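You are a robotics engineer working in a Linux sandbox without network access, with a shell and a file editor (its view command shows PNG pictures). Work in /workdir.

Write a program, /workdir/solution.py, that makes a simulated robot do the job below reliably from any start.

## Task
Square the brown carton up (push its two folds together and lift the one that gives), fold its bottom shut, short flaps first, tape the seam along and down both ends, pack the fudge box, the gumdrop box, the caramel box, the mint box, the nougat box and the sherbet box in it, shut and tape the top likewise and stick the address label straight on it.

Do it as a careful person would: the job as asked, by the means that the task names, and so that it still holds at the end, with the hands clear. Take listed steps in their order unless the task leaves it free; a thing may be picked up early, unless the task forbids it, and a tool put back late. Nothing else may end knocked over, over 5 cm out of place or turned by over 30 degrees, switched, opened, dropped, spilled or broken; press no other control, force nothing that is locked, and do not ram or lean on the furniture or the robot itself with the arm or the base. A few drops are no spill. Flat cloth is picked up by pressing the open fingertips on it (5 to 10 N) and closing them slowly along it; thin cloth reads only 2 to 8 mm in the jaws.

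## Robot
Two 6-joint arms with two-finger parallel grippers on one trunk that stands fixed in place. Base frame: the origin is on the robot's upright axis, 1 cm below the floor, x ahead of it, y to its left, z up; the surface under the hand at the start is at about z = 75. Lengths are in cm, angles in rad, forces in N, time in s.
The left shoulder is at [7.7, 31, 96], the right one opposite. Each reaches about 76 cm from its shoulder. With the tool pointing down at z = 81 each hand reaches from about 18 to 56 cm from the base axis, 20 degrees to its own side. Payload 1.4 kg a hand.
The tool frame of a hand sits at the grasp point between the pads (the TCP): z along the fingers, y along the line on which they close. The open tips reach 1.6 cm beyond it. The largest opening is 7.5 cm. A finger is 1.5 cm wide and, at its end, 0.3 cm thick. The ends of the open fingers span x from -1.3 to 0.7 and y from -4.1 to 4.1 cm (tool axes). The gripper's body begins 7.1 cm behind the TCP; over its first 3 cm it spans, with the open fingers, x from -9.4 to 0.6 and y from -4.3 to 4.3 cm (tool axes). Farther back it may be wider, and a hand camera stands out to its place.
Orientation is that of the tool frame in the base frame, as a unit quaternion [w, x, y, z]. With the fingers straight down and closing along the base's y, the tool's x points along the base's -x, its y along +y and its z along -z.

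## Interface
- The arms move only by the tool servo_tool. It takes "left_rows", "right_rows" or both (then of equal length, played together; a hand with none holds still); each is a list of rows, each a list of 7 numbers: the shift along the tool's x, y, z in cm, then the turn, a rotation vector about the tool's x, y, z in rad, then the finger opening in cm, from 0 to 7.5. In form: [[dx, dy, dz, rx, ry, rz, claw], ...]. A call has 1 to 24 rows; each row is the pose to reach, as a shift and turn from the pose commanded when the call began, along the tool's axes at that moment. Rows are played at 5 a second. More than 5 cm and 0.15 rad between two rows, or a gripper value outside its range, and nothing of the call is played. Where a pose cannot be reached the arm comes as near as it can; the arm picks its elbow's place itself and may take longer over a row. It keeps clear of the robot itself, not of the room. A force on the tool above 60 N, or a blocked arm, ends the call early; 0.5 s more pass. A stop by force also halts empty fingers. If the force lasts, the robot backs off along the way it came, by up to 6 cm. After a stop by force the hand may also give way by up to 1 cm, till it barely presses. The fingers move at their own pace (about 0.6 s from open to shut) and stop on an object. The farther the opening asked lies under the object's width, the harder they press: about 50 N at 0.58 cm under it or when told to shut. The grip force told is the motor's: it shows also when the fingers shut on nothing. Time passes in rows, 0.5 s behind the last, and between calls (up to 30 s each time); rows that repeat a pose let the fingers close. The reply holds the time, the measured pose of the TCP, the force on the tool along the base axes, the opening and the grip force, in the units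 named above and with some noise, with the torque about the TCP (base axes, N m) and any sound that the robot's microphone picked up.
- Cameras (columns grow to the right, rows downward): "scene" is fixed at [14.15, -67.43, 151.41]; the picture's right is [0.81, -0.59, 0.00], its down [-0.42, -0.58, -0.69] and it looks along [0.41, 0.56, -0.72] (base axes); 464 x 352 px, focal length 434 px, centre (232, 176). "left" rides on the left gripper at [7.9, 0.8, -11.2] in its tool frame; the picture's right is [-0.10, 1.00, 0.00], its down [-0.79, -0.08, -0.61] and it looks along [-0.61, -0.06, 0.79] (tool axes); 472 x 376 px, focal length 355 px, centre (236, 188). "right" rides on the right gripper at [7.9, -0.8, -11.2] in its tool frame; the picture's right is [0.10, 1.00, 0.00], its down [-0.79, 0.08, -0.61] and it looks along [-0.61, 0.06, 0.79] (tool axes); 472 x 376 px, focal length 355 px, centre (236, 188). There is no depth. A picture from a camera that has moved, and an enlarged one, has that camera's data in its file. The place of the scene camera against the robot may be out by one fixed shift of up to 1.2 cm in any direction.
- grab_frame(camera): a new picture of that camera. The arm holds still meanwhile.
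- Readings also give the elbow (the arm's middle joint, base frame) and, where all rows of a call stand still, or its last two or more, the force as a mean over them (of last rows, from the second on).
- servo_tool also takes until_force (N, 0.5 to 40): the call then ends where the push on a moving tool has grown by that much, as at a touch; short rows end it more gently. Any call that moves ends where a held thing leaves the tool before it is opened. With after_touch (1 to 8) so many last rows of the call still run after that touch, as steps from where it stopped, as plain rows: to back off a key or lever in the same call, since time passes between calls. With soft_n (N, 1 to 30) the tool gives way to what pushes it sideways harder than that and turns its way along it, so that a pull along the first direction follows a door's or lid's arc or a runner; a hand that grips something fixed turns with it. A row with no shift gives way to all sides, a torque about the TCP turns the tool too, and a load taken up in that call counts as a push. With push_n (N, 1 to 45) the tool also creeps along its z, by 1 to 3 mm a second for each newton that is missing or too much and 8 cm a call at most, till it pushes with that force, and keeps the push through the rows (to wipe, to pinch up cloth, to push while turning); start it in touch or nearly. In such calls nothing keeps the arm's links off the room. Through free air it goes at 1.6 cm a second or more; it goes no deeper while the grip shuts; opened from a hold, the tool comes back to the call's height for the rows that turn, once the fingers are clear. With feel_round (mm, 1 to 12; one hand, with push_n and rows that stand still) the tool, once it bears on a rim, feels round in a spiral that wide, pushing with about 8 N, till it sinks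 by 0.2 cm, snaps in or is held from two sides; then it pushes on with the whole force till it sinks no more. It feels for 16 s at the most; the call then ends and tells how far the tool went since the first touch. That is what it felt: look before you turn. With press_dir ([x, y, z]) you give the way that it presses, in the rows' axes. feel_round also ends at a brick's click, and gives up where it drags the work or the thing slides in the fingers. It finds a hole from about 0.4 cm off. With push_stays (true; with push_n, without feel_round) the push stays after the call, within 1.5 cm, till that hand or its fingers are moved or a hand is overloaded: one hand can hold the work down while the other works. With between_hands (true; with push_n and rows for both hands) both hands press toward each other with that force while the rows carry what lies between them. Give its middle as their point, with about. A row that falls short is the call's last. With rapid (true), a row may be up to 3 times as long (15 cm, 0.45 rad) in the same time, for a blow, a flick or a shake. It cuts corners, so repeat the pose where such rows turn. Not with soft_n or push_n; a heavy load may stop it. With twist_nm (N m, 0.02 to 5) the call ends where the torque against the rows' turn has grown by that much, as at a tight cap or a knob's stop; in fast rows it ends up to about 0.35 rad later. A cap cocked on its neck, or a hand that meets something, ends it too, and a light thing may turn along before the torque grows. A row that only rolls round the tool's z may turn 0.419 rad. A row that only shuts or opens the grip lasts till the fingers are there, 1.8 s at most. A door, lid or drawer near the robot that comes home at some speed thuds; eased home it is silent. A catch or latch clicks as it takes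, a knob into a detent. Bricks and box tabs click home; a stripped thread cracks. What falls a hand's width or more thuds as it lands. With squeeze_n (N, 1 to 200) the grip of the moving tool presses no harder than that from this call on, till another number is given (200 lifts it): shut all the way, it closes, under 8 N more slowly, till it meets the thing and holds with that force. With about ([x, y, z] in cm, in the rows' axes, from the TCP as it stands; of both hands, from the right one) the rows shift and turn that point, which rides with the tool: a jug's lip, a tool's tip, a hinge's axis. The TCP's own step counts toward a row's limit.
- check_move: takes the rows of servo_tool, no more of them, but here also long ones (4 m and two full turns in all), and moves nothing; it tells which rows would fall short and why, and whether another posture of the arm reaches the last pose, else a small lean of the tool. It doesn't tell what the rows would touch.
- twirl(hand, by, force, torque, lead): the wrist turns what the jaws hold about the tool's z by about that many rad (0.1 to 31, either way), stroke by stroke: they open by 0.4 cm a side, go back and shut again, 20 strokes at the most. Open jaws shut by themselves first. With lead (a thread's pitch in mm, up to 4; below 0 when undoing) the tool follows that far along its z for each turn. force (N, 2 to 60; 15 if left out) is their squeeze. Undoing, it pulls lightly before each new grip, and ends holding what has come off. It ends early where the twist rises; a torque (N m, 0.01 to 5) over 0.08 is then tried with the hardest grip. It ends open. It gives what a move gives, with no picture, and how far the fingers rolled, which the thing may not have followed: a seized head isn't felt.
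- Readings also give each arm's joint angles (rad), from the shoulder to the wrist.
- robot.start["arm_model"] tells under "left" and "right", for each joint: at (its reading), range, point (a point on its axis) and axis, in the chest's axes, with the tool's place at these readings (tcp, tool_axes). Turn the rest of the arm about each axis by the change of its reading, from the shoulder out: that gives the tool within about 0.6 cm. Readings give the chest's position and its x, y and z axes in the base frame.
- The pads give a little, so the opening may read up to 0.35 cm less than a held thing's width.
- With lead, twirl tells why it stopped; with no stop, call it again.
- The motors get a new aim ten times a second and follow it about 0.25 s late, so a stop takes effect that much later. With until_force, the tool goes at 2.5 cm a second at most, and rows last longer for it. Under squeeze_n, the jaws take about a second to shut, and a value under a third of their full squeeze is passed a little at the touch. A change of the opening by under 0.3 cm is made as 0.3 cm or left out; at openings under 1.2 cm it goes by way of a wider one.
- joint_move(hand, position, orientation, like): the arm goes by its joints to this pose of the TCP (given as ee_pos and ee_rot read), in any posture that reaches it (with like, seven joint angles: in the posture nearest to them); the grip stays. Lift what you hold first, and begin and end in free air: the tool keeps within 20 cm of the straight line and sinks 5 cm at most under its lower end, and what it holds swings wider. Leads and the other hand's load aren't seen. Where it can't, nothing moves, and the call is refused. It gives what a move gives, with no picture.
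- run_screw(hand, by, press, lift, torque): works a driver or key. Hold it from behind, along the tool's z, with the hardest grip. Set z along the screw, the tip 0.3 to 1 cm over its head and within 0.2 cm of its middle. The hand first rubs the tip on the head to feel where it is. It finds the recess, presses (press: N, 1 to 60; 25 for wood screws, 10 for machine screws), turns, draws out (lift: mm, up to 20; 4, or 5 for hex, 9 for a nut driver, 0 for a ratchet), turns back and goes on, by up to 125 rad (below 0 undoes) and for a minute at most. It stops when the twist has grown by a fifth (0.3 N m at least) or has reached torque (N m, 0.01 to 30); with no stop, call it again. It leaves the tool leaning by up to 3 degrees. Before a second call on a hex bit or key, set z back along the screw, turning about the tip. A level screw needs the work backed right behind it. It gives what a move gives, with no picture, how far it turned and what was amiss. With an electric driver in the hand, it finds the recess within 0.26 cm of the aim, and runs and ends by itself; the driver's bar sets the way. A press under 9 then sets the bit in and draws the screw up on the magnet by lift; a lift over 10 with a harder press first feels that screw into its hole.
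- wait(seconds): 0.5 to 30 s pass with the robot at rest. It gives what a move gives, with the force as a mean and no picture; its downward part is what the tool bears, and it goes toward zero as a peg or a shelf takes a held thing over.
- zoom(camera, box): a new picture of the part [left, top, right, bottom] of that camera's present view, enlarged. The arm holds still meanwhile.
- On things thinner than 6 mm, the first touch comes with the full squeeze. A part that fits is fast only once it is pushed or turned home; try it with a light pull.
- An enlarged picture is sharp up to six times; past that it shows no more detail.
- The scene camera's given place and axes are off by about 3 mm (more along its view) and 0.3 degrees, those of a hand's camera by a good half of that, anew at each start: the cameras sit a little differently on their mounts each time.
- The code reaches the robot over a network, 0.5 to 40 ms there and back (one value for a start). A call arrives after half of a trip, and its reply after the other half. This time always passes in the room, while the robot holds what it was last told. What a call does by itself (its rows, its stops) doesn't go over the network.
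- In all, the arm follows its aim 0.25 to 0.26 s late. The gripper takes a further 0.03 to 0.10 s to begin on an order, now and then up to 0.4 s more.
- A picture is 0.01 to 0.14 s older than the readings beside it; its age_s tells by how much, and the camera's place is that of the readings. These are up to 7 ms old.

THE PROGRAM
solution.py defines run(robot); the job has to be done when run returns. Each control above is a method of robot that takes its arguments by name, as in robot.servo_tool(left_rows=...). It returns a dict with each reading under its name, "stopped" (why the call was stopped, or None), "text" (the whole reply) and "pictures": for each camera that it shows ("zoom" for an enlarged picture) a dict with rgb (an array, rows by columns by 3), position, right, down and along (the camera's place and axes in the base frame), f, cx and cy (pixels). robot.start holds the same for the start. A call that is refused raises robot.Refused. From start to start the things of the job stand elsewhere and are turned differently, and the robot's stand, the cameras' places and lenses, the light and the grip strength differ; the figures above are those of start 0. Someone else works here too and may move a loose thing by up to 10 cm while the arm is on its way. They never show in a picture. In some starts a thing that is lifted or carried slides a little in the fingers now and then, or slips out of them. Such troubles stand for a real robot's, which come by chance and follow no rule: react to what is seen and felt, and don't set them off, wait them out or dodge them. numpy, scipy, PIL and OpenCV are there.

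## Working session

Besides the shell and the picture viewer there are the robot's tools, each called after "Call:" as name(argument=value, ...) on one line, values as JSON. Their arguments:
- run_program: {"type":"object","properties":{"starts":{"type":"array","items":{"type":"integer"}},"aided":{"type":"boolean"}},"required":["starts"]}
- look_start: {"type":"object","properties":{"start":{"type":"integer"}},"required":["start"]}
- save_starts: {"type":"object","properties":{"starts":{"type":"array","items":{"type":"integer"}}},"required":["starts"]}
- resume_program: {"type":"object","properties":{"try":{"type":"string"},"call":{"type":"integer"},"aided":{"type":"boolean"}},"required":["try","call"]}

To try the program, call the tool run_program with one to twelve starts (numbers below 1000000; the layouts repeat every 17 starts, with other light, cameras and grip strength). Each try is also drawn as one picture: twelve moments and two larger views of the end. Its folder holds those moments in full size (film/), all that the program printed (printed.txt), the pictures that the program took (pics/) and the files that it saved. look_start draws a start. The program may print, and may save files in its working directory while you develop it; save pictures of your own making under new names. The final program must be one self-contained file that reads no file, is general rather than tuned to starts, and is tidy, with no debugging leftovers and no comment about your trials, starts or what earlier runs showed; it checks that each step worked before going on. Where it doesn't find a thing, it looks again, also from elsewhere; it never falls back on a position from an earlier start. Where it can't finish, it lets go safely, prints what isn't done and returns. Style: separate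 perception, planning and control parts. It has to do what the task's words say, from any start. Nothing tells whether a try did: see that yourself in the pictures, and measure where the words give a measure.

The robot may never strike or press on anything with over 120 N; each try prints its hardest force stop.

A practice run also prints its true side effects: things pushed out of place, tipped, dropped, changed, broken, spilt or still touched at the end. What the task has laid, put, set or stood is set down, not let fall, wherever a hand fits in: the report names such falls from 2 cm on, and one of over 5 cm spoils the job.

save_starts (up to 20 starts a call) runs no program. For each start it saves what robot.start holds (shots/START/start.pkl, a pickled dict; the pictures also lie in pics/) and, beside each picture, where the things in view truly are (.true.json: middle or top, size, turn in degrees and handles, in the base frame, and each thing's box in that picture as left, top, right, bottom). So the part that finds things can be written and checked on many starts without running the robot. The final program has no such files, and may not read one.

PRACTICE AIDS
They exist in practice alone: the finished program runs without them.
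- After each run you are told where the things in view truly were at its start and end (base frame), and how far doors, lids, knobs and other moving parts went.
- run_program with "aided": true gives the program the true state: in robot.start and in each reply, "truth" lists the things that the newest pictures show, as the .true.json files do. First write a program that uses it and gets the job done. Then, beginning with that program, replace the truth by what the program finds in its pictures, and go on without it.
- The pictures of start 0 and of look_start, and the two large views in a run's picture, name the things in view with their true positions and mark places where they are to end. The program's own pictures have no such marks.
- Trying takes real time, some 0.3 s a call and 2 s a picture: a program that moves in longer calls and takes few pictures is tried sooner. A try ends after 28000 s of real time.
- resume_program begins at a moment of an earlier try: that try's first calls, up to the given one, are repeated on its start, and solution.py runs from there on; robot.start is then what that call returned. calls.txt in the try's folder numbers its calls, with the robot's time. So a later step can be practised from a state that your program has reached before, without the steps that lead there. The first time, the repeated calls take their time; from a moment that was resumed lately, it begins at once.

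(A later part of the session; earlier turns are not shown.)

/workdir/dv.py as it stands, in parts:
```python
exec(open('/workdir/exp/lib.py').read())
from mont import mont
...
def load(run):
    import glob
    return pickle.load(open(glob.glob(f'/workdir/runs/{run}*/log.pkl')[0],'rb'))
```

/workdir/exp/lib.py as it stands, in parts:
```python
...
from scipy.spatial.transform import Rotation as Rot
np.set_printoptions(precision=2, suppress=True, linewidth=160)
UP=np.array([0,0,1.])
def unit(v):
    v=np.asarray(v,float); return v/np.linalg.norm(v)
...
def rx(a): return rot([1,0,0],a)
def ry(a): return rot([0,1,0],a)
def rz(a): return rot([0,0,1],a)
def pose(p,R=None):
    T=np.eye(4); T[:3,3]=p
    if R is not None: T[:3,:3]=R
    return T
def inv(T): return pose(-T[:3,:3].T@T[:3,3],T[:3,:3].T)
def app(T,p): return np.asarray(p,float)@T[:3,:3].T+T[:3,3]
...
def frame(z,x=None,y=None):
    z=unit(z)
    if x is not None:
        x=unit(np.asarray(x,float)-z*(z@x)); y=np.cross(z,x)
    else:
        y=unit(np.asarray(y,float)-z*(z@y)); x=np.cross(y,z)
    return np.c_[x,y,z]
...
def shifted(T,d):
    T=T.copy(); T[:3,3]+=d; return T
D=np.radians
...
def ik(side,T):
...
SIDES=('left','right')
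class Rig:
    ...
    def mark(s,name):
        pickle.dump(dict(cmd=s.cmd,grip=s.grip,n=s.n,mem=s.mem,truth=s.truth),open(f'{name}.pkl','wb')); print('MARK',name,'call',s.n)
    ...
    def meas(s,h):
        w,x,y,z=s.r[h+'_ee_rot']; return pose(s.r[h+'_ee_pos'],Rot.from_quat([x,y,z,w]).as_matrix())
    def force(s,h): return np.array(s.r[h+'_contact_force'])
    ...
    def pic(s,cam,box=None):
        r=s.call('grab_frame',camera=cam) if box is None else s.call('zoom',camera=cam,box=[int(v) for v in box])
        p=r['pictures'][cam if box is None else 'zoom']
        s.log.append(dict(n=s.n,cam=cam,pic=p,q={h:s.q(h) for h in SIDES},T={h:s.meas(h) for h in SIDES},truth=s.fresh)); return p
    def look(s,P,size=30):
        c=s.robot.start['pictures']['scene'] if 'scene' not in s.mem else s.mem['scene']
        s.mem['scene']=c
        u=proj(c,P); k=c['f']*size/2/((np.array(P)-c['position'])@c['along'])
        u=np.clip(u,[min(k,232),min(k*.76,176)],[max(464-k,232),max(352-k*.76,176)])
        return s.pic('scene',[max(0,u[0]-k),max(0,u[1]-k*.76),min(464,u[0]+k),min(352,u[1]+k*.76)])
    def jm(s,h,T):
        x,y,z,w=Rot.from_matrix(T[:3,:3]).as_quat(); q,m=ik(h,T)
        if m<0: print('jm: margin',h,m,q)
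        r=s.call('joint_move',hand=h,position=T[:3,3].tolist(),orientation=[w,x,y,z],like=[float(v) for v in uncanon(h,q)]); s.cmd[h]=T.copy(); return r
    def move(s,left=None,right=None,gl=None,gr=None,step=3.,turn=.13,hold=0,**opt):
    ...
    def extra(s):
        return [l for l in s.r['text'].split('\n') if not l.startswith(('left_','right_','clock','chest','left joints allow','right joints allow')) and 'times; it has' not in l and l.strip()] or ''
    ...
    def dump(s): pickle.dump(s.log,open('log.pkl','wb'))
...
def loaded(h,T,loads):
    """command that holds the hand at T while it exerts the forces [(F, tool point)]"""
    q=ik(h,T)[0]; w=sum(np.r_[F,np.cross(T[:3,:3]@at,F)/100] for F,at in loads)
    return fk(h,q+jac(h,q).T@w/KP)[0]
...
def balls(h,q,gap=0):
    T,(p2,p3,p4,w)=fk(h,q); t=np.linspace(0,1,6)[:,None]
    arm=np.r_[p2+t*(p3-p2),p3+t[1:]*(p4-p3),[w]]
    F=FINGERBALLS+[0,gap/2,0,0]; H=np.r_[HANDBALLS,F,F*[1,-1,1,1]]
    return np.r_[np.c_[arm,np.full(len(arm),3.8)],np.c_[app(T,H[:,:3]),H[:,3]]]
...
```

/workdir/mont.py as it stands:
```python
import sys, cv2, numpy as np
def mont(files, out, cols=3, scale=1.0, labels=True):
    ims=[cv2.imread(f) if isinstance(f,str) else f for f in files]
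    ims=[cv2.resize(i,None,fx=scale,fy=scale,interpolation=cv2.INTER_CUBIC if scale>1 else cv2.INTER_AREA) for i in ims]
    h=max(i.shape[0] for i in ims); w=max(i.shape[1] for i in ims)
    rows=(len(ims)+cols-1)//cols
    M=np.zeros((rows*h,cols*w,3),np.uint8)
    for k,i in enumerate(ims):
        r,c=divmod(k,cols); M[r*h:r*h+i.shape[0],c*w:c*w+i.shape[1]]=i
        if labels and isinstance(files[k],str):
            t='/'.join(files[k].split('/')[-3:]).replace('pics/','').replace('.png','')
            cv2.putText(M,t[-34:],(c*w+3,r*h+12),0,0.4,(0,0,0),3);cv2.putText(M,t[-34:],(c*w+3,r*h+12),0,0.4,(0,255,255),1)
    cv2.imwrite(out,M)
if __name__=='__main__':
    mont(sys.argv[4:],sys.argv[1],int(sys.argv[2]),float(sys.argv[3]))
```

View /workdir/tmp/m.png

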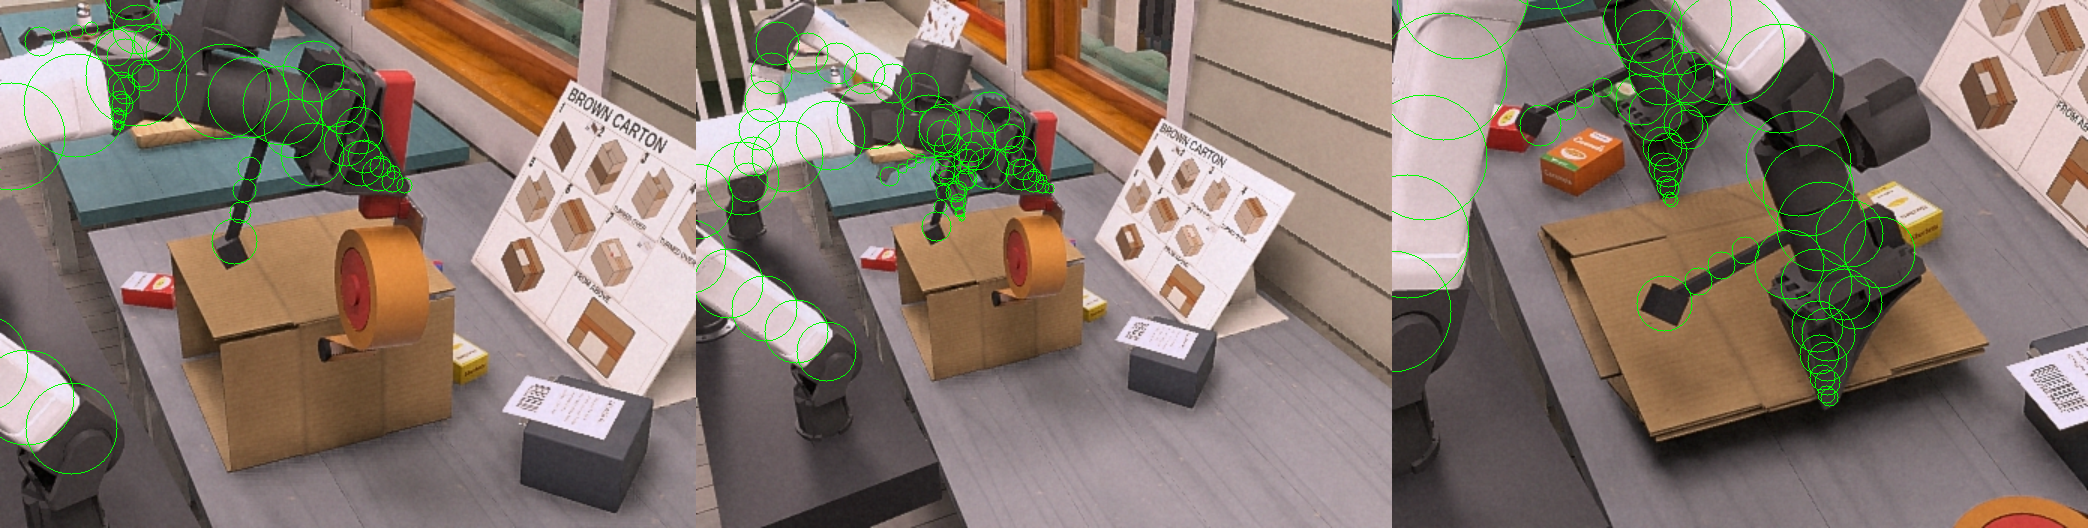

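```bash
cd /workdir; python3 - <<'EOF'
s=open('exp/lib.py').read()
s=s.replace("arm=np.r_[p2+t*(p3-p2),p3+t[1:]*(p4-p3),[w]]","arm=np.r_[p2+t*(p3-p2),p3+t[1:]*(p4-p3),[w,w+rz(q[0])@ry(q[1]+q[2]+q[3])@[-6.5,0,0]]]")
s+='''
TIP=np.array([-.3,0,1.6])
def attip(p,R): return pose(p,R)@pose(-TIP)
def cradle(h,al,th,half=12.3):
    """hand pose in the frame (ex,ef,up) of the carton's middle"""
    sg=1 if h=='right' else -1; d=np.array([0,np.sin(th),np.cos(th)]); e=np.array([sg,0,0.])
    return attip(e*half,frame(-e*np.cos(al)+d*np.sin(al),x=-d))
'''
open('exp/lib.py','w').write(s)
EOF
cat > tmp/s2.py <<'EOF'
import sys; sys.path.insert(0,'/workdir/exp')
from lib import *
zt=74
def ev(x,y,yaw,al,th0,z0,z1):
    m=9;cl=99;dq=0; last={}
    for ph,z in [(0,z0),(0,17.5),(-22,17.5),(-45,17.5),(-67,17.5),(-90,17.5),(-90,z1)]:
        K=pose([x,y,zt+z],rz(D(yaw))@rx(D(ph)))
        for h in SIDES:
            q,mm=ik(h,K@cradle(h,D(al),D(th0))); m=min(m,mm); B=balls(h,q,5); cl=min(cl,(B[:,2]-B[:,3]).min()-zt)
    return m,cl
for al in (25,35,45):
  for th0 in (105,115,125,135):
    print(al,th0,end=': ')
    for x,y,yaw in [(29,-15,-92),(32,-10,-104),(34,-20,-90),(40,-10,-90),(46,-15,-98),(50,5,-86),(48,-15,-115),(40,0,-80),(40,-8,-70)]:
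        print('%5.2f/%4.1f'%ev(x,y,yaw,al,th0,8.7,5.35),end='  ')
    print()
EOF
python3 tmp/s2.py
```

```text
25 105: -0.56/ 0.0  -0.14/ 0.5  -0.69/-0.1  -0.14/ 0.5   0.00/ 0.5   0.23/ 0.5  -0.89/ 0.5  -0.38/ 0.5  -0.81/ 0.3  
25 115: -0.64/-0.4   0.14/ 0.1  -0.80/-0.5  -0.15/ 0.1  -0.14/ 0.1   0.02/ 0.1  -1.05/ 0.1  -0.18/ 0.1  -0.93/-0.3  
25 125: -0.72/-1.0   0.22/-0.2  -0.92/-1.0  -0.18/-0.5  -0.27/-0.4  -0.28/-0.1  -1.20/-0.1  -0.21/-0.1  -1.06/-0.7  
25 135: -0.80/-1.6   0.09/-1.1  -1.04/-1.7  -0.29/-1.3  -0.40/-1.2  -0.61/-0.6  -1.34/-0.3  -0.36/-1.0  -0.98/-1.2  
35 105: -0.50/ 2.5  -0.74/ 2.5  -0.51/ 2.1  -0.17/ 2.5   0.06/ 2.5   0.16/ 2.5  -0.93/ 2.5  -0.49/ 2.5  -0.64/ 2.5  
35 115: -0.40/ 2.1  -0.20/ 2.1  -0.56/ 2.1  -0.03/ 2.1  -0.11/ 2.1  -0.17/ 2.1  -1.13/ 2.1  -0.24/ 2.1  -0.70/ 2.1  
35 125: -0.41/ 1.6   0.03/ 1.6  -0.60/ 1.6  -0.18/ 1.6  -0.31/ 1.6  -0.50/ 1.6  -1.31/ 1.6  -0.24/ 1.6  -0.85/ 1.6  
35 135: -0.39/ 0.9  -0.05/ 1.2  -0.63/ 0.8  -0.33/ 1.2  -0.47/ 1.2  -0.64/ 1.2  -1.49/ 1.2  -0.43/ 1.2  -0.93/ 1.2  
45 105: -0.49/ 3.8  -1.24/ 3.8  -0.39/ 3.8  -0.21/ 3.8   0.08/ 3.8   0.03/ 3.8  -0.99/ 3.8  -0.58/ 3.8  -0.52/ 3.8  
45 115: -0.27/ 3.6  -0.80/ 3.6  -0.40/ 3.6  -0.03/ 3.6  -0.24/ 3.6  -0.38/ 3.6  -1.24/ 3.6  -0.28/ 3.6  -0.64/ 3.6  
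45 125: -0.27/ 2.9  -0.11/ 2.9  -0.39/ 2.9  -0.21/ 2.9  -0.40/ 2.9  -0.53/ 2.9  -1.47/ 2.9  -0.31/ 2.9  -0.80/ 2.9  
45 135: -0.27/ 2.2  -0.18/ 2.2  -0.40/ 2.2  -0.38/ 2.2  -0.55/ 2.2  -0.73/ 2.3  -1.66/ 2.2  -0.54/ 2.2  -0.89/ 2.2  
```

```bash
cd /workdir; cat > tmp/k.py <<'EOF'
import sys; sys.path.insert(0,'/workdir/exp')
from lib import *
S=pickle.load(open('/workdir/runs/018_start13/m5.pkl','rb'))['truth']
L=pickle.load(open('/workdir/runs/017_start13/log.pkl','rb'))
S={}
for r in ('015','017'):
  for e in pickle.load(open(f'/workdir/runs/{r}_start13/log.pkl','rb')): S.update(e.get('truth',{}))
a=D(-96); ex=np.array([np.cos(a),np.sin(a),0]); ef=np.cross(UP,ex)
K=pose([40.5,-3.5,(73.3+90.6)/2],frame(ef,x=ex)); Ki=inv(K)
for n,t in S.items():
    if 'carton' in n:
        print(n,{k:(app(Ki,v) if k in('centre','pivot','top','handles') else Ki[:3,:3]@v if k=='axis' else v) for k,v in t.items() if k not in('name','box','moves','shut_open')})
print(S.get('label feeder'))
EOF
python3 tmp/k.py
```

```text
brown carton left bottom flap {'centre': array([-12.12,  -0.05,  -9.02]), 'handles': array([[-12.17,  -2.75, -12.44]]), 'axis': array([ 0., -1.,  0.]), 'pivot': array([-12.18,  -0.05,  -4.7 ]), 'now': -0.0}
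brown carton right wall {'centre': array([12.27, -0.05, -0.02]), 'axis': array([-0.01,  0.  , -1.  ]), 'pivot': array([12.07,  8.55, -0.04]), 'now': 90.0}
brown carton back wall {'centre': array([ 0.  , -8.65,  0.  ]), 'axis': array([-0.01,  0.  , -1.  ]), 'pivot': array([12.07, -8.45, -0.04]), 'now': 90.0}
brown carton left wall {'centre': array([-12.17,  -0.05,   0.03]), 'axis': array([-0.01,  0.  , -1.  ]), 'pivot': array([-11.97,  -8.55,   0.05]), 'now': 90.0}
brown carton right top flap {'centre': array([12.23,  0.05,  8.93]), 'handles': array([[12.27,  0.05, 12.45]]), 'axis': array([ 0., -1.,  0.]), 'pivot': array([12.29,  0.05,  4.61]), 'now': -0.0}
brown carton right bottom flap {'centre': array([12.22,  0.05, -9.07]), 'handles': array([[ 12.17,   2.75, -12.5 ]]), 'axis': array([0., 1., 0.]), 'pivot': array([12.26,  0.05, -4.74]), 'now': -0.0}
brown carton back top flap {'centre': array([ 0.02, -8.65,  9.35]), 'handles': array([[ 0.05, -8.65, 12.88]]), 'axis': array([-1.  ,  0.  ,  0.01]), 'pivot': array([ 0.07, -8.65,  5.04]), 'now': -0.0}
brown carton back bottom flap {'centre': array([-0.02, -8.65, -9.35]), 'handles': array([[  3.87,  -8.65, -12.87]]), 'axis': array([ 1.  ,  0.  , -0.01]), 'pivot': array([ 0.04, -8.65, -5.12]), 'now': -0.0}
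brown carton left top flap {'centre': array([-12.11,  -0.05,   8.98]), 'handles': array([[-12.07,  -0.05,  12.51]]), 'axis': array([0., 1., 0.]), 'pivot': array([-12.15,  -0.05,   4.66]), 'now': -0.0}
brown carton {'centre': array([0.  , 8.65, 0.  ]), 'size': [24.0, 10.1, 0.4], 'yaw': -96.0, 'tilt': 0, 'foot_top_z': [73.1, 73.4]}
{'name': 'label feeder', 'centre': [60.6, -31.5, 76.8], 'size': [12.0, 11.8, 7.5], 'yaw': -145.0, 'tilt': 0, 'foot_top_z': [73.1, 80.6]}
```

```bash
cd /workdir; cat >> exp/lib.py <<'EOF'

WALLS={'front':(0,8.65),'back':(0,-8.65),'left':(-12.2,0),'right':(12.2,0)}
def ktruth(g):
    """true carton frame: x to the right wall, z from bottom to top, y to the front wall"""
    A,B=[],[]; F=g.fresh
    for w,(x,y) in WALLS.items():
        t=F.get('brown carton' if w=='front' else f'brown carton {w} wall')
        if t: A.append([x,y,0]); B.append(t['centre'])
        for e,s in (('bottom',-1),('top',1)):
            t=F.get(f'brown carton {w} {e} flap')
            if t:
                p=np.array([x,y,s*(4.7 if x else 5.07)]); ax=np.cross([0,0,s],-unit([x,y,0]))
                A+=[p,p+8*ax]; B+=[t['pivot'],np.array(t['pivot'])+8*np.array(t['axis'])]
    A,B=np.array(A,float),np.array(B,float)
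    if len(A)<4: print('ktruth: few parts'); return g.mem['K']
    R=Rot.align_vectors(B-B.mean(0),A-A.mean(0))[0].as_matrix(); K=pose(B.mean(0)-R@A.mean(0),R); g.mem['K']=K
    g.mem['Kerr']=np.abs(app(K,A)-B).max(); return K
def kshow(g,tag=''):
    K=ktruth(g); R=K[:3,:3]
    print(tag,'K',K[:3,3].round(1),'yaw %.0f roll %.0f slant %.0f e%.1f'%(np.degrees(np.arctan2(R[1,0],R[0,0])),np.degrees(np.arctan2(R[2,1],R[2,2])),np.degrees(np.arcsin(R[2,0])),g.mem['Kerr']),
      ' '.join(f"{n.split()[2][0]}{n.split()[3][0]}={t['now']:.0f}" for n,t in sorted(g.fresh.items()) if 'now' in t and (abs(t['now'])>1.5) and not('wall' in n and abs(t['now']-90)<1.5)),g.extra())
    return K
_c=Rot.random(30000,random_state=1).as_matrix()
def aim(h,tips,z,x,need=.12,wz=3.):
    """orientation nearest to frame(z,x) that reaches all tips"""
    R0=frame(z,x=x); cost=wz*np.arccos(np.clip(_c[:,:,2]@R0[:,2],-1,1))+np.arccos(np.clip(_c[:,:,0]@R0[:,0],-1,1))
    for R in [R0,*_c[np.argsort(cost)[:3000]]]:
        if all(ik(h,attip(p,R))[1]>need for p in tips):
            if R is not R0: print('aim',h,'dz %.0f dx %.0f'%tuple(np.degrees(np.arccos([R[:,2]@R0[:,2],R[:,0]@R0[:,0]]))))
            return R
    raise ValueError('no aim')
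EOF
cat > exp/e8.py <<'EOF'
def run(robot):
    g=Rig(robot,'/workdir/runs/013_start13/m1.pkl')
    zt=73.1; a=D(-96); ex=np.array([np.cos(a),np.sin(a),0]); ef=np.cross(UP,ex)
    C=pose([40.5,-3.5,zt+8.85],rz(a)); SG={'left':-1,'right':1}
    g.move(right=shifted(g.cmd['right'],[0,0,8]),gr=0,gl=0)
    def K(ph,lift=0):
        ph=D(ph); z=8.85*np.cos(ph)+13.65*np.sin(ph)+lift
        return pose([40.5-3*np.sin(ph),-3.5-5*np.sin(ph),zt+z],rz(a)@rx(-ph))
    P=lambda h,ph,out=0,lift=0: app(K(ph,lift),[SG[h]*(12.35+out),-3.5,0])
    R={h:aim(h,[P(h,0,3),P(h,45),P(h,90),P(h,90,3)],-SG[h]*ex*np.cos(D(40))-UP*np.sin(D(40))+.25*ef,UP) for h in SIDES}
    for h in SIDES: g.jm(h,attip(P(h,0,4)+10*UP,R[h]))
    g.move(**{h:attip(P(h,0,2),R[h]) for h in SIDES})
    def go(ph,F,lift=0,out=0):
        g.move(**{h:loaded(h,attip(P(h,ph,out,lift),R[h]),[(-SG[h]*F*ex+(.5*UP if F else 0),TIP)]) for h in SIDES},step=1.2)
    go(0,0); go(0,6); g.pic('scene'); kshow(g,'held')
    for ph in (15,30,45,60,75,90): go(ph,6,-.2); kshow(g,ph)
    g.look(K(90)[:3,3],60)
    go(90,0); go(90,0,out=3); kshow(g,'free'); g.mark('m1'); g.dump()
EOF
./mk exp/e8.py; python3 dry.py 13 2>&1 | grep -iE "margin|aim|Error"
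```

```text
move: margin right -0.0 [-0.58  0.42  1.01  1.54 -0.04 -0.23]
aim left dz 6 dx 24
aim right dz 6 dx 4
```

Call:
resume_program(try="013_start13", call=30, aided=true)

```text
start 13: the program ran to its end; ended at 53 s after 16 calls; force stops 0; side effects: none; picture: runs/019_start13/film.png
truly, at the start (base frame, cm): brown carton middle [40.6, -4.5, 73.3], turned -95.0 degrees; fudge box middle [58.2, 24.9, 74.7], turned 73.0 degrees; brown carton inside top [36.2, -4.1, 81.9], turned -95.0 degrees; gumdrop box middle [30.4, 27.7, 74.4], turned 48.0 degrees; caramel box middle [35.7, 16.3, 74.6], turned -63.0 degrees; mint box middle [46.1, 28.1, 74.2], turned 93.0 degrees; nougat box middle [65.1, 12.2, 74.4], turned 136.0 degrees; sherbet box middle [58.8, -7.6, 74.5], turned -169.0 degrees; address label middle [55.5, -41.4, 80.6], turned -95.0 degrees; brown carton left bottom flap middle [32.0, -0.2, 74.0], turned to 0.0 degrees (shut 90.0, open 0.0); brown carton left wall middle [40.9, -1.0, 74.0], turned to 2.0 degrees (shut 90.0, open 0.0); brown carton front bottom flap middle [31.3, -3.7, 73.3], turned to 0.0 degrees (shut 90.0, open 0.0); brown carton back bottom flap middle [29.8, -20.6, 74.2], turned to 0.0 degrees (shut 90.0, open 0.0); brown carton left top flap middle [49.9, -1.7, 74.0], turned to 0.0 degrees (shut 90.0, open 0.0); brown carton right bottom flap middle [29.9, -24.1, 73.6], turned to -0.0 degrees (shut 90.0, open 0.0); brown carton back wall middle [39.2, -21.4, 74.2], turned to 178.0 degrees (shut 90.0, open 0.0)
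truly, at the end (base frame, cm): brown carton middle [40.3, -0.7, 73.3], turned -97.0 degrees; fudge box middle [58.2, 24.9, 74.7], turned 73.0 degrees; gumdrop box middle [30.4, 27.7, 74.4], turned 48.0 degrees; caramel box middle [35.7, 16.3, 74.6], turned -63.0 degrees; mint box middle [46.1, 28.1, 74.2], turned 93.0 degrees; nougat box middle [65.1, 12.2, 74.4], turned 136.0 degrees; sherbet box middle [58.8, -7.6, 74.5], turned -169.0 degrees; address label middle [55.5, -41.4, 80.6], turned -95.0 degrees; brown carton left wall middle [41.5, 9.2, 81.7], turned to 75.0 degrees (shut 90.0, open 0.0); brown carton left bottom flap middle [32.6, 10.3, 81.7], turned to -0.0 degrees (shut 90.0, open 0.0); brown carton back wall middle [39.7, -5.1, 90.1], turned to 105.0 degrees (shut 90.0, open 0.0); brown carton right wall middle [38.4, -15.0, 81.6], turned to 75.0 degrees (shut 90.0, open 0.0); brown carton back bottom flap middle [30.4, -3.9, 90.1], turned to 0.0 degrees (shut 90.0, open 0.0); brown carton left top flap middle [50.4, 8.1, 81.7], turned to -0.0 degrees (shut 90.0, open 0.0); brown carton right bottom flap middle [29.5, -13.8, 81.6], turned to -0.0 degrees (shut 90.0, open 0.0); brown carton back top flap middle [49.0, -6.2, 90.1], turned to 0.1 degrees (shut 90.0, open 0.0)
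truly, parts that move: brown carton left bottom flap turns from 90 (shut) to 0 (open) degrees: 0 at the start, 0 to 0 on the way, -0 at the end; brown carton left wall turns from 90 (shut) to 0 (open) degrees: 2 at the start, 2 to 90.5 on the way, 75 at the end; brown carton front bottom flap turns from 90 (shut) to 0 (open) degrees: 0 at the start, 0 to 0 on the way, 0 at the end; brown carton back bottom flap turns from 90 (shut) to 0 (open) degrees: 0 at the start, 0 to 0 on the way, 0 at the end; brown carton left top flap turns from 90 (shut) to 0 (open) degrees: 0 at the start, 0 to 0 on the way, -0 at the end; brown carton right bottom flap turns from 90 (shut) to 0 (open) degrees: -0 at the start, -0 to -0 on the way, -0 at the end; brown carton back wall turns from 90 (shut) to 0 (open) degrees: 178 at the start, 89.5 to 178 on the way, 105 at the end; brown carton right wall turns from 90 (shut) to 0 (open) degrees: 90 at the start, 58.1 to 90.5 on the way, 75 at the end
move: margin right -0.0 [-0.58  0.42  1.01  1.54 -0.04 -0.23]
aim left dz 6 dx 24
aim right dz 6 dx 4
held K [40.5 -3.3 82. ] yaw -96 roll -90 slant -0 e0.1  ['taken']
15 K [40.  -3.7 83.7] yaw -97 roll -90 slant 2 e3.5 bw=122 lw=58 rw=58 
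30 K [40.  -3.5 83.5] yaw -97 roll -90 slant 2 e3.3 bw=120 lw=60 rw=60 
45 K [39.9 -3.4 81.6] yaw -97 roll -90 slant -4 e2.1 bw=105 lw=75 rw=75 
60 K [39.9 -3.4 81.6] yaw -97 roll -90 slant -4 e2.1 bw=105 lw=75 rw=75 
75 K [39.9 -3.4 81.6] yaw -97 roll -90 slant -4 e2.1 bw=105 lw=75 rw=75 
90 K [39.9 -3.4 81.6] yaw -97 roll -90 slant -4 e2.1 bw=105 lw=75 rw=75 
free K [39.9 -3.2 81.5] yaw -97 roll -91 slant -5 e1.7 bw=105 lw=75 rw=75 
MARK m1 call 46
```

```bash
cd /workdir; python3 mont.py tmp/m.png 2 1 $(ls runs/019_start13/pics/*.png | tail -n 2)
```

```text
(no output)
```

View /workdir/tmp/m.png

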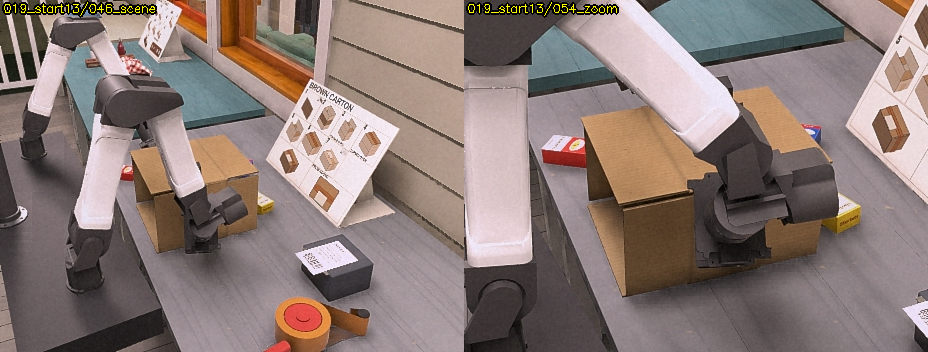

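```bash
cd /workdir
cat > tmp/s2.py <<'EOF'
import sys; sys.path.insert(0,'/workdir/exp')
from lib import *
import itertools
zt=74
def ev(h,x,y,yaw,a0,a1,th0,z0,z1):
    m=9;cl=99
    for ph,z in [(0,z0),(0,17.5),(-45,17.5),(-90,17.5),(-90,z1)]:
        K=pose([x,y,zt+z],rz(D(yaw))@rx(D(ph)))
        q,mm=ik(h,K@cradle(h,D(a0+(a1-a0)*ph/-90),D(th0))); m=min(m,mm)
        if m<0: return m,0
        if z!=17.5: B=balls(h,q,7); cl=min(cl,(B[:,2]-B[:,3]).min()-zt)
    return m,cl
for x,y,yaw in [(29,-15,-92),(29,-5,-92),(32,-10,-104),(34,-20,-90),(40,-4,-96),(40,-12,-96),(46,-15,-98),(50,5,-86),(50,15,-86),(48,-15,-115),(40,0,-80),(40,-8,-70)]:
  for h in SIDES:
    r=[(ev(h,x,y,yaw,a0,a1,th,8.85,6),a0,a1,th) for a0,a1,th in itertools.product((15,25,35,42),(15,25,35,42),(100,110,120,130,140))]
    b=max(r,key=lambda a:min(a[0][0],a[0][1]/5) if a[0][0]>0 else a[0][0]); 
    print((x,y,yaw) if h=='left' else '',h[0],'%.2f %.1f'%b[0],b[1:],end='\n' if h=='right' else ' ')
EOF
python3 tmp/s2.py
```

```text
(29, -15, -92) l -0.04 0.0 (35, 15, 140)  r 0.12 1.2 (35, 35, 100)
(29, -5, -92) l 0.17 0.9 (35, 35, 140)  r 0.22 2.2 (25, 35, 120)
(32, -10, -104) l 0.26 1.8 (15, 35, 120)  r 0.18 2.2 (25, 35, 120)
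(34, -20, -90) l -0.04 0.0 (15, 15, 130)  r 0.03 0.9 (35, 42, 100)
(40, -4, -96) l 0.22 2.3 (25, 35, 110)  r 0.24 2.2 (25, 35, 120)
(40, -12, -96) l 0.14 1.8 (15, 42, 110)  r 0.13 2.3 (25, 42, 110)
(46, -15, -98) l 0.16 2.0 (15, 42, 100)  r 0.12 2.3 (25, 35, 100)
(50, 5, -86) l 0.18 1.3 (25, 25, 100)  r 0.28 2.3 (25, 35, 100)
(50, 15, -86) l -0.03 0.0 (25, 35, 140)  r 0.09 2.0 (15, 42, 100)
(48, -15, -115) l -0.06 0.0 (25, 35, 110)  r 0.24 1.8 (15, 35, 120)
(40, 0, -80) l 0.14 0.9 (42, 35, 140)  r 0.21 2.3 (25, 35, 100)
(40, -8, -70) l -0.09 0.0 (42, 15, 130)  r -0.01 0.0 (35, 42, 130)
```

```bash
cd /workdir; cat > exp/e8.py <<'EOF'
def run(robot):
    g=Rig(robot,'/workdir/runs/013_start13/m1.pkl')
    zt=73.1; a=D(-96); ex=np.array([np.cos(a),np.sin(a),0]); ef=np.cross(UP,ex)
    SG={'left':-1,'right':1}; TH={'left':110,'right':120}
    g.move(right=shifted(g.cmd['right'],[0,0,6]),gr=6,gl=6)
    def T(h,ph,z,out=0): return pose([40.5,-3.5,zt+z],rz(a)@rx(-D(ph)))@cradle(h,D(25+10*ph/90),D(TH[h]),12.8+out)
    for h in SIDES: g.jm(h,T(h,0,15,4))
    g.move(**{h:T(h,0,8.85,2) for h in SIDES})
    def go(way,F,out=0):
        g.move(**{h:[loaded(h,T(h,ph,z,out),[(-SG[h]*F*ex+(.5*UP if F else 0),TIP)]) for ph,z in way] for h in SIDES},step=1.2,turn=.08)
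    go([(0,8.85)],0); go([(0,8.85)],7); g.pic('scene'); kshow(g,'held')
    for w in [(0,12),(15,15),(30,17),(60,17.5),(90,16)]:
        go([w],7); kshow(g,w)
    g.look([40,-4,90],60)
    go([(90,13.4)],7); kshow(g,'down')
    go([(90,13.4)],0); go([(90,13.4)],0,out=3); kshow(g,'free'); g.look([40,-4,90],60); kshow(g); g.mark('m1'); g.dump()
EOF
./mk exp/e8.py; python3 dry.py 13 2>&1 | grep -iE "margin|aim|Error"
```

```text
(no output)
```

Call:
resume_program(try="013_start13", call=30, aided=true)

```text
start 13: the program ran to its end; ended at 56 s after 17 calls; force stops 0; side effects: parcel back is still touched; picture: runs/020_start13/film.png
truly, at the start (base frame, cm): brown carton middle [40.6, -4.5, 73.3], turned -95.0 degrees; fudge box middle [58.2, 24.9, 74.7], turned 73.0 degrees; brown carton inside top [36.2, -4.1, 81.9], turned -95.0 degrees; gumdrop box middle [30.4, 27.7, 74.4], turned 48.0 degrees; caramel box middle [35.7, 16.3, 74.6], turned -63.0 degrees; mint box middle [46.1, 28.1, 74.2], turned 93.0 degrees; nougat box middle [65.1, 12.2, 74.4], turned 136.0 degrees; sherbet box middle [58.8, -7.6, 74.5], turned -169.0 degrees; address label middle [55.5, -41.4, 80.6], turned -95.0 degrees; brown carton left bottom flap middle [32.0, -0.2, 74.0], turned to 0.0 degrees (shut 90.0, open 0.0); brown carton left wall middle [40.9, -1.0, 74.0], turned to 2.0 degrees (shut 90.0, open 0.0); brown carton front bottom flap middle [31.3, -3.7, 73.3], turned to 0.0 degrees (shut 90.0, open 0.0); brown carton back bottom flap middle [29.8, -20.6, 74.2], turned to 0.0 degrees (shut 90.0, open 0.0); brown carton left top flap middle [49.9, -1.7, 74.0], turned to 0.0 degrees (shut 90.0, open 0.0); brown carton right bottom flap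 middle [29.9, -24.1, 73.6], turned to -0.0 degrees (shut 90.0, open 0.0); brown carton back wall middle [39.2, -21.4, 74.2], turned to 178.0 degrees (shut 90.0, open 0.0)
truly, at the end (base frame, cm): brown carton middle [38.9, -5.6, 73.6], turned -97.0 degrees; fudge box middle [58.2, 24.9, 74.7], turned 73.0 degrees; gumdrop box middle [30.4, 27.7, 74.4], turned 48.0 degrees; caramel box middle [35.7, 16.3, 74.6], turned -63.0 degrees; mint box middle [46.1, 28.1, 74.2], turned 93.0 degrees; nougat box middle [65.1, 12.2, 74.4], turned 136.0 degrees; sherbet box middle [58.8, -7.6, 74.5], turned -169.0 degrees; address label middle [55.5, -41.4, 80.6], turned -95.0 degrees; brown carton right wall middle [38.4, -14.1, 81.5], turned to 115.0 degrees (shut 90.0, open 0.0); brown carton left wall middle [41.2, 10.0, 81.4], turned to 115.0 degrees (shut 90.0, open 0.0); brown carton right top flap middle [47.4, -15.2, 81.0], turned to -0.0 degrees (shut 90.0, open 0.0); brown carton back wall middle [40.7, 1.5, 89.3], turned to 65.0 degrees (shut 90.0, open 0.0); brown carton left top flap middle [50.2, 9.0, 80.8], turned to 0.3 degrees (shut 90.0, open 0.0); brown carton right bottom flap middle [29.5, -13.1, 82.1], turned to -0.0 degrees (shut 90.0, open 0.0); brown carton back top flap middle [50.0, 0.4, 88.7], turned to 0.1 degrees (shut 90.0, open 0.0); brown carton left bottom flap middle [32.3, 11.1, 81.9], turned to -0.0 degrees (shut 90.0, open 0.0)
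truly, parts that move: brown carton left bottom flap turns from 90 (shut) to 0 (open) degrees: 0 at the start, 0 to 0 on the way, -0 at the end; brown carton left wall turns from 90 (shut) to 0 (open) degrees: 2 at the start, 2 to 115 on the way, 115 at the end; brown carton front bottom flap turns from 90 (shut) to 0 (open) degrees: 0 at the start, 0 to 0 on the way, 0 at the end; brown carton back bottom flap turns from 90 (shut) to 0 (open) degrees: 0 at the start, 0 to 0.1 on the way, 0.1 at the end; brown carton left top flap turns from 90 (shut) to 0 (open) degrees: 0 at the start, 0 to 0.3 on the way, 0.3 at the end; brown carton right bottom flap turns from 90 (shut) to 0 (open) degrees: -0 at the start, -0 to -0 on the way, -0 at the end; brown carton back wall turns from 90 (shut) to 0 (open) degrees: 178 at the start, 65 to 178 on the way, 65 at the end; brown carton right wall turns from 90 (shut) to 0 (open) degrees: 90 at the start, 88.9 to 115 on the way, 115 at the end
held K [40.4 -3.4 82. ] yaw -96 roll -90 slant -0 e0.1  ['taken']
(0, 12) K [40.3 -3.3 84.5] yaw -95 roll -91 slant 0 e0.2  
(15, 15) K [40.4 -3.1 86.2] yaw -92 roll -108 slant -3 e0.1  
(30, 17) K [39.2 -3.2 84.7] yaw -99 roll -89 slant -9 e2.7 bw=72 lw=108 rw=108 
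(60, 17.5) K [38.4 -4.1 84.8] yaw -98 roll -97 slant -3 e2.3 bw=73 lw=107 rw=107 
(90, 16) K [39.3 -3.6 81.9] yaw -97 roll -91 slant 3 e1.5 bw=80 lw=100 rw=100 
down K [39.8 -3.7 82.1] yaw -96 roll -94 slant 3 e1.5 bw=78 lw=102 rw=102 
free K [39.9 -1.7 81.4] yaw -95 roll -94 slant 6 e3.0 bw=65 lw=115 rw=115 
 K [39.9 -1.7 81.4] yaw -95 roll -94 slant 6 e3.0 bw=65 lw=115 rw=115 
MARK m1 call 47
```

```bash
cd /workdir; python3 mont.py tmp/m.png 3 1 $(ls runs/020_start13/pics/*.png | tail -n 3)
```

```text
(no output)
```

View /workdir/tmp/m.png

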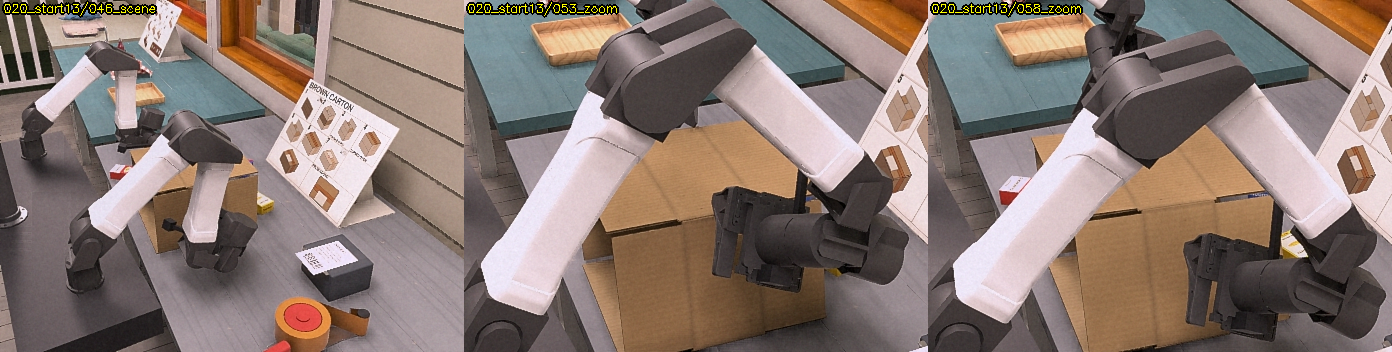

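```bash
cd /workdir; python3 - <<'EOF'
s=open('exp/e8.py').read()
s=s.replace("go([(0,8.85)],7); g.pic('scene'); kshow(g,'held')","go([(0,8.85)],15); g.pic('scene'); kshow(g,'held')")
s=s.replace("go([w],7); kshow(g,w)","go([w],15); K=kshow(g,w); print('   ',*[(app(inv(K)@g.meas(h),TIP).round(1),g.force(h).round(0)) for h in SIDES])")
s=s.replace("go([(90,13.4)],7)","go([(90,13.4)],15)")
open('exp/e8.py','w').write(s)
s=open('exp/lib.py').read()
s=s.replace("np.set_printoptions(","np.set_printoptions(override_repr=lambda a:str(a),") if False else s
EOF
sed -i "s/print('   ',\*\[(app(inv(K)@g.meas(h),TIP).round(1),g.force(h).round(0)) for h in SIDES\])/print('   ',*[f\"{app(inv(K)@g.meas(h),TIP).round(1)}{g.force(h).round(0)}\" for h in SIDES])/" exp/e8.py
./mk exp/e8.py; python3 dry.py 13 2>&1 | grep -iE "margin|aim|Error"
```

```text
(no output)
```

Call:
resume_program(try="013_start13", call=30, aided=true)

```text
start 13: the program ran to its end; ended at 56 s after 17 calls; force stops 0; side effects: parcel front bottom is still touched; picture: runs/021_start13/film.png
truly, at the start (base frame, cm): brown carton middle [40.6, -4.5, 73.3], turned -95.0 degrees; fudge box middle [58.2, 24.9, 74.7], turned 73.0 degrees; brown carton inside top [36.2, -4.1, 81.9], turned -95.0 degrees; gumdrop box middle [30.4, 27.7, 74.4], turned 48.0 degrees; caramel box middle [35.7, 16.3, 74.6], turned -63.0 degrees; mint box middle [46.1, 28.1, 74.2], turned 93.0 degrees; nougat box middle [65.1, 12.2, 74.4], turned 136.0 degrees; sherbet box middle [58.8, -7.6, 74.5], turned -169.0 degrees; address label middle [55.5, -41.4, 80.6], turned -95.0 degrees; brown carton left bottom flap middle [32.0, -0.2, 74.0], turned to 0.0 degrees (shut 90.0, open 0.0); brown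 carton left wall middle [40.9, -1.0, 74.0], turned to 2.0 degrees (shut 90.0, open 0.0); brown carton front bottom flap middle [31.3, -3.7, 73.3], turned to 0.0 degrees (shut 90.0, open 0.0); brown carton back bottom flap middle [29.8, -20.6, 74.2], turned to 0.0 degrees (shut 90.0, open 0.0); brown carton left top flap middle [49.9, -1.7, 74.0], turned to 0.0 degrees (shut 90.0, open 0.0); brown carton right bottom flap middle [29.9, -24.1, 73.6], turned to -0.0 degrees (shut 90.0, open 0.0); brown carton back wall middle [39.2, -21.4, 74.2], turned to 178.0 degrees (shut 90.0, open 0.0)
truly, at the end (base frame, cm): brown carton middle [36.0, -4.4, 81.7], turned -47.0 degrees; fudge box middle [58.2, 24.9, 74.7], turned 73.0 degrees; brown carton inside top [37.6, -2.9, 91.3], turned -47.0 degrees; gumdrop box middle [30.4, 27.7, 74.4], turned 48.0 degrees; caramel box middle [35.7, 16.3, 74.6], turned -63.0 degrees; mint box middle [46.1, 28.1, 74.2], turned 93.0 degrees; nougat box middle [65.1, 12.2, 74.4], turned 136.0 degrees; sherbet box middle [58.9, -7.6, 74.5], turned -169.0 degrees; address label middle [55.5, -41.4, 80.6], turned -95.0 degrees; brown carton left top flap middle [39.3, 9.3, 81.8], turned to -0.0 degrees (shut 90.0, open 0.0); brown carton right bottom flap middle [45.8, -18.0, 93.1], turned to 0.0 degrees (shut 90.0, open 0.0); brown carton left wall middle [34.2, 4.6, 87.5], turned to 58.5 degrees (shut 90.0, open 0.0); brown carton right wall middle [50.9, -13.2, 87.4], turned to 58.5 degrees (shut 90.0, open 0.0); brown carton front bottom flap middle [30.8, -9.3, 87.7], turned to -0.2 degrees (shut 90.0, open 0.0); brown carton back bottom flap middle [43.8, -9.2, 99.2], turned to -0.0 degrees (shut 90.0, open 0.0); brown carton back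 top flap middle [54.3, 0.7, 87.1], turned to 0.0 degrees (shut 90.0, open 0.0)
truly, parts that move: brown carton left bottom flap turns from 90 (shut) to 0 (open) degrees: 0 at the start, 0 to 0 on the way, -0 at the end; brown carton left wall turns from 90 (shut) to 0 (open) degrees: 2 at the start, 2 to 90.1 on the way, 58.5 at the end; brown carton front bottom flap turns from 90 (shut) to 0 (open) degrees: 0 at the start, -3.3 to 0.2 on the way, -0.2 at the end; brown carton back bottom flap turns from 90 (shut) to 0 (open) degrees: 0 at the start, 0 to 0 on the way, -0 at the end; brown carton left top flap turns from 90 (shut) to 0 (open) degrees: 0 at the start, 0 to 0 on the way, -0 at the end; brown carton right bottom flap turns from 90 (shut) to 0 (open) degrees: -0 at the start, -0 to 1.3 on the way, 0 at the end; brown carton back wall turns from 90 (shut) to 0 (open) degrees: 178 at the start, 89.9 to 178 on the way, 131 at the end; brown carton right wall turns from 90 (shut) to 0 (open) degrees: 90 at the start, 47.7 to 90.1 on the way, 58.5 at the end
held K [40.2 -3.3 82. ] yaw -96 roll -90 slant -0 e0.1  ['taken']
(0, 12) K [40.1 -3.3 84.5] yaw -95 roll -90 slant 0 e0.2  
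    [-11.9  -0.4  -0.2][ 2. 12. -3.] [12.5 -0.4 -0.1][  0. -11.  -3.]
(15, 15) K [41.5 -3.6 89.2] yaw -85 roll -116 slant 7 e2.2 bw=109 lw=71 rw=71 
    [-11.7  -0.   -0.7][ 1.  4. -3.] [11.2  3.9 -2.7][ 0. -2. -3.]
(30, 17) K [45.5 -2.3 88.1] yaw -66 roll -148 slant -6 e4.6 bw=124 lw=56 rw=56 
    [-11.3   0.8  -2.3][-1.  1. -1.] [ 7.1  8.3 -9.4][-1.  0. -1.]
(60, 17.5) K [45.9 -2.6 88.3] yaw -64 roll -153 slant -5 e5.2 bw=127 fb=-3 lw=53 rw=53 
    [-11.2  -0.5  -3.9][-3.  0.  1.] [  6.2   8.  -10.4][-3. -1.  3.]
(90, 16) K [45.1 -3.9 87.8] yaw -62 roll -151 slant -6 e5.7 bw=131 lw=49 rw=49 
    [-11.1  -2.3  -1.8][-4.  0.  1.] [ 5.7  6.7 -8.4][-4. -0.  0.]
down K [44.4 -3.3 87.6] yaw -58 roll -144 slant -9 e5.2 lw=48 rw=48 
free K [42.3 -3.8 87.5] yaw -55 roll -134 slant -9 e3.5 ft=2 lw=58 rw=58 
 K [42.3 -4.3 87.3] yaw -56 roll -136 slant -8 e3.4 lw=58 rw=58 
MARK m1 call 47
```

```bash
cd /workdir; ls runs/021_start13/film; tail -18 runs/021_start13/calls.txt | cut -c1-150; python3 mont.py tmp/m.png 3 1 $(ls runs/021_start13/film/*.png | sed -n '4,9p')
```

```text
00_36s.png
01_36s.png
02_41s.png
03_41s.png
04_45s.png
05_45s.png
06_51s.png
07_51s.png
08_56s.png
09_56s.png
10_56s.png
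11_56s.png
30 37.3 s grab_frame
31 38.3 s servo_tool
32 39.8 s joint_move
33 41.5 s joint_move
34 42.6 s servo_tool
35 43.6 s servo_tool
36 44.7 s servo_tool
37 44.7 s grab_frame
38 45.9 s servo_tool
39 47.4 s servo_tool
40 48.7 s servo_tool
41 50.7 s servo_tool
42 52.6 s servo_tool
43 52.7 s zoom
44 53.8 s servo_tool
45 55.2 s servo_tool
46 56.3 s servo_tool
47 56.3 s zoom
```

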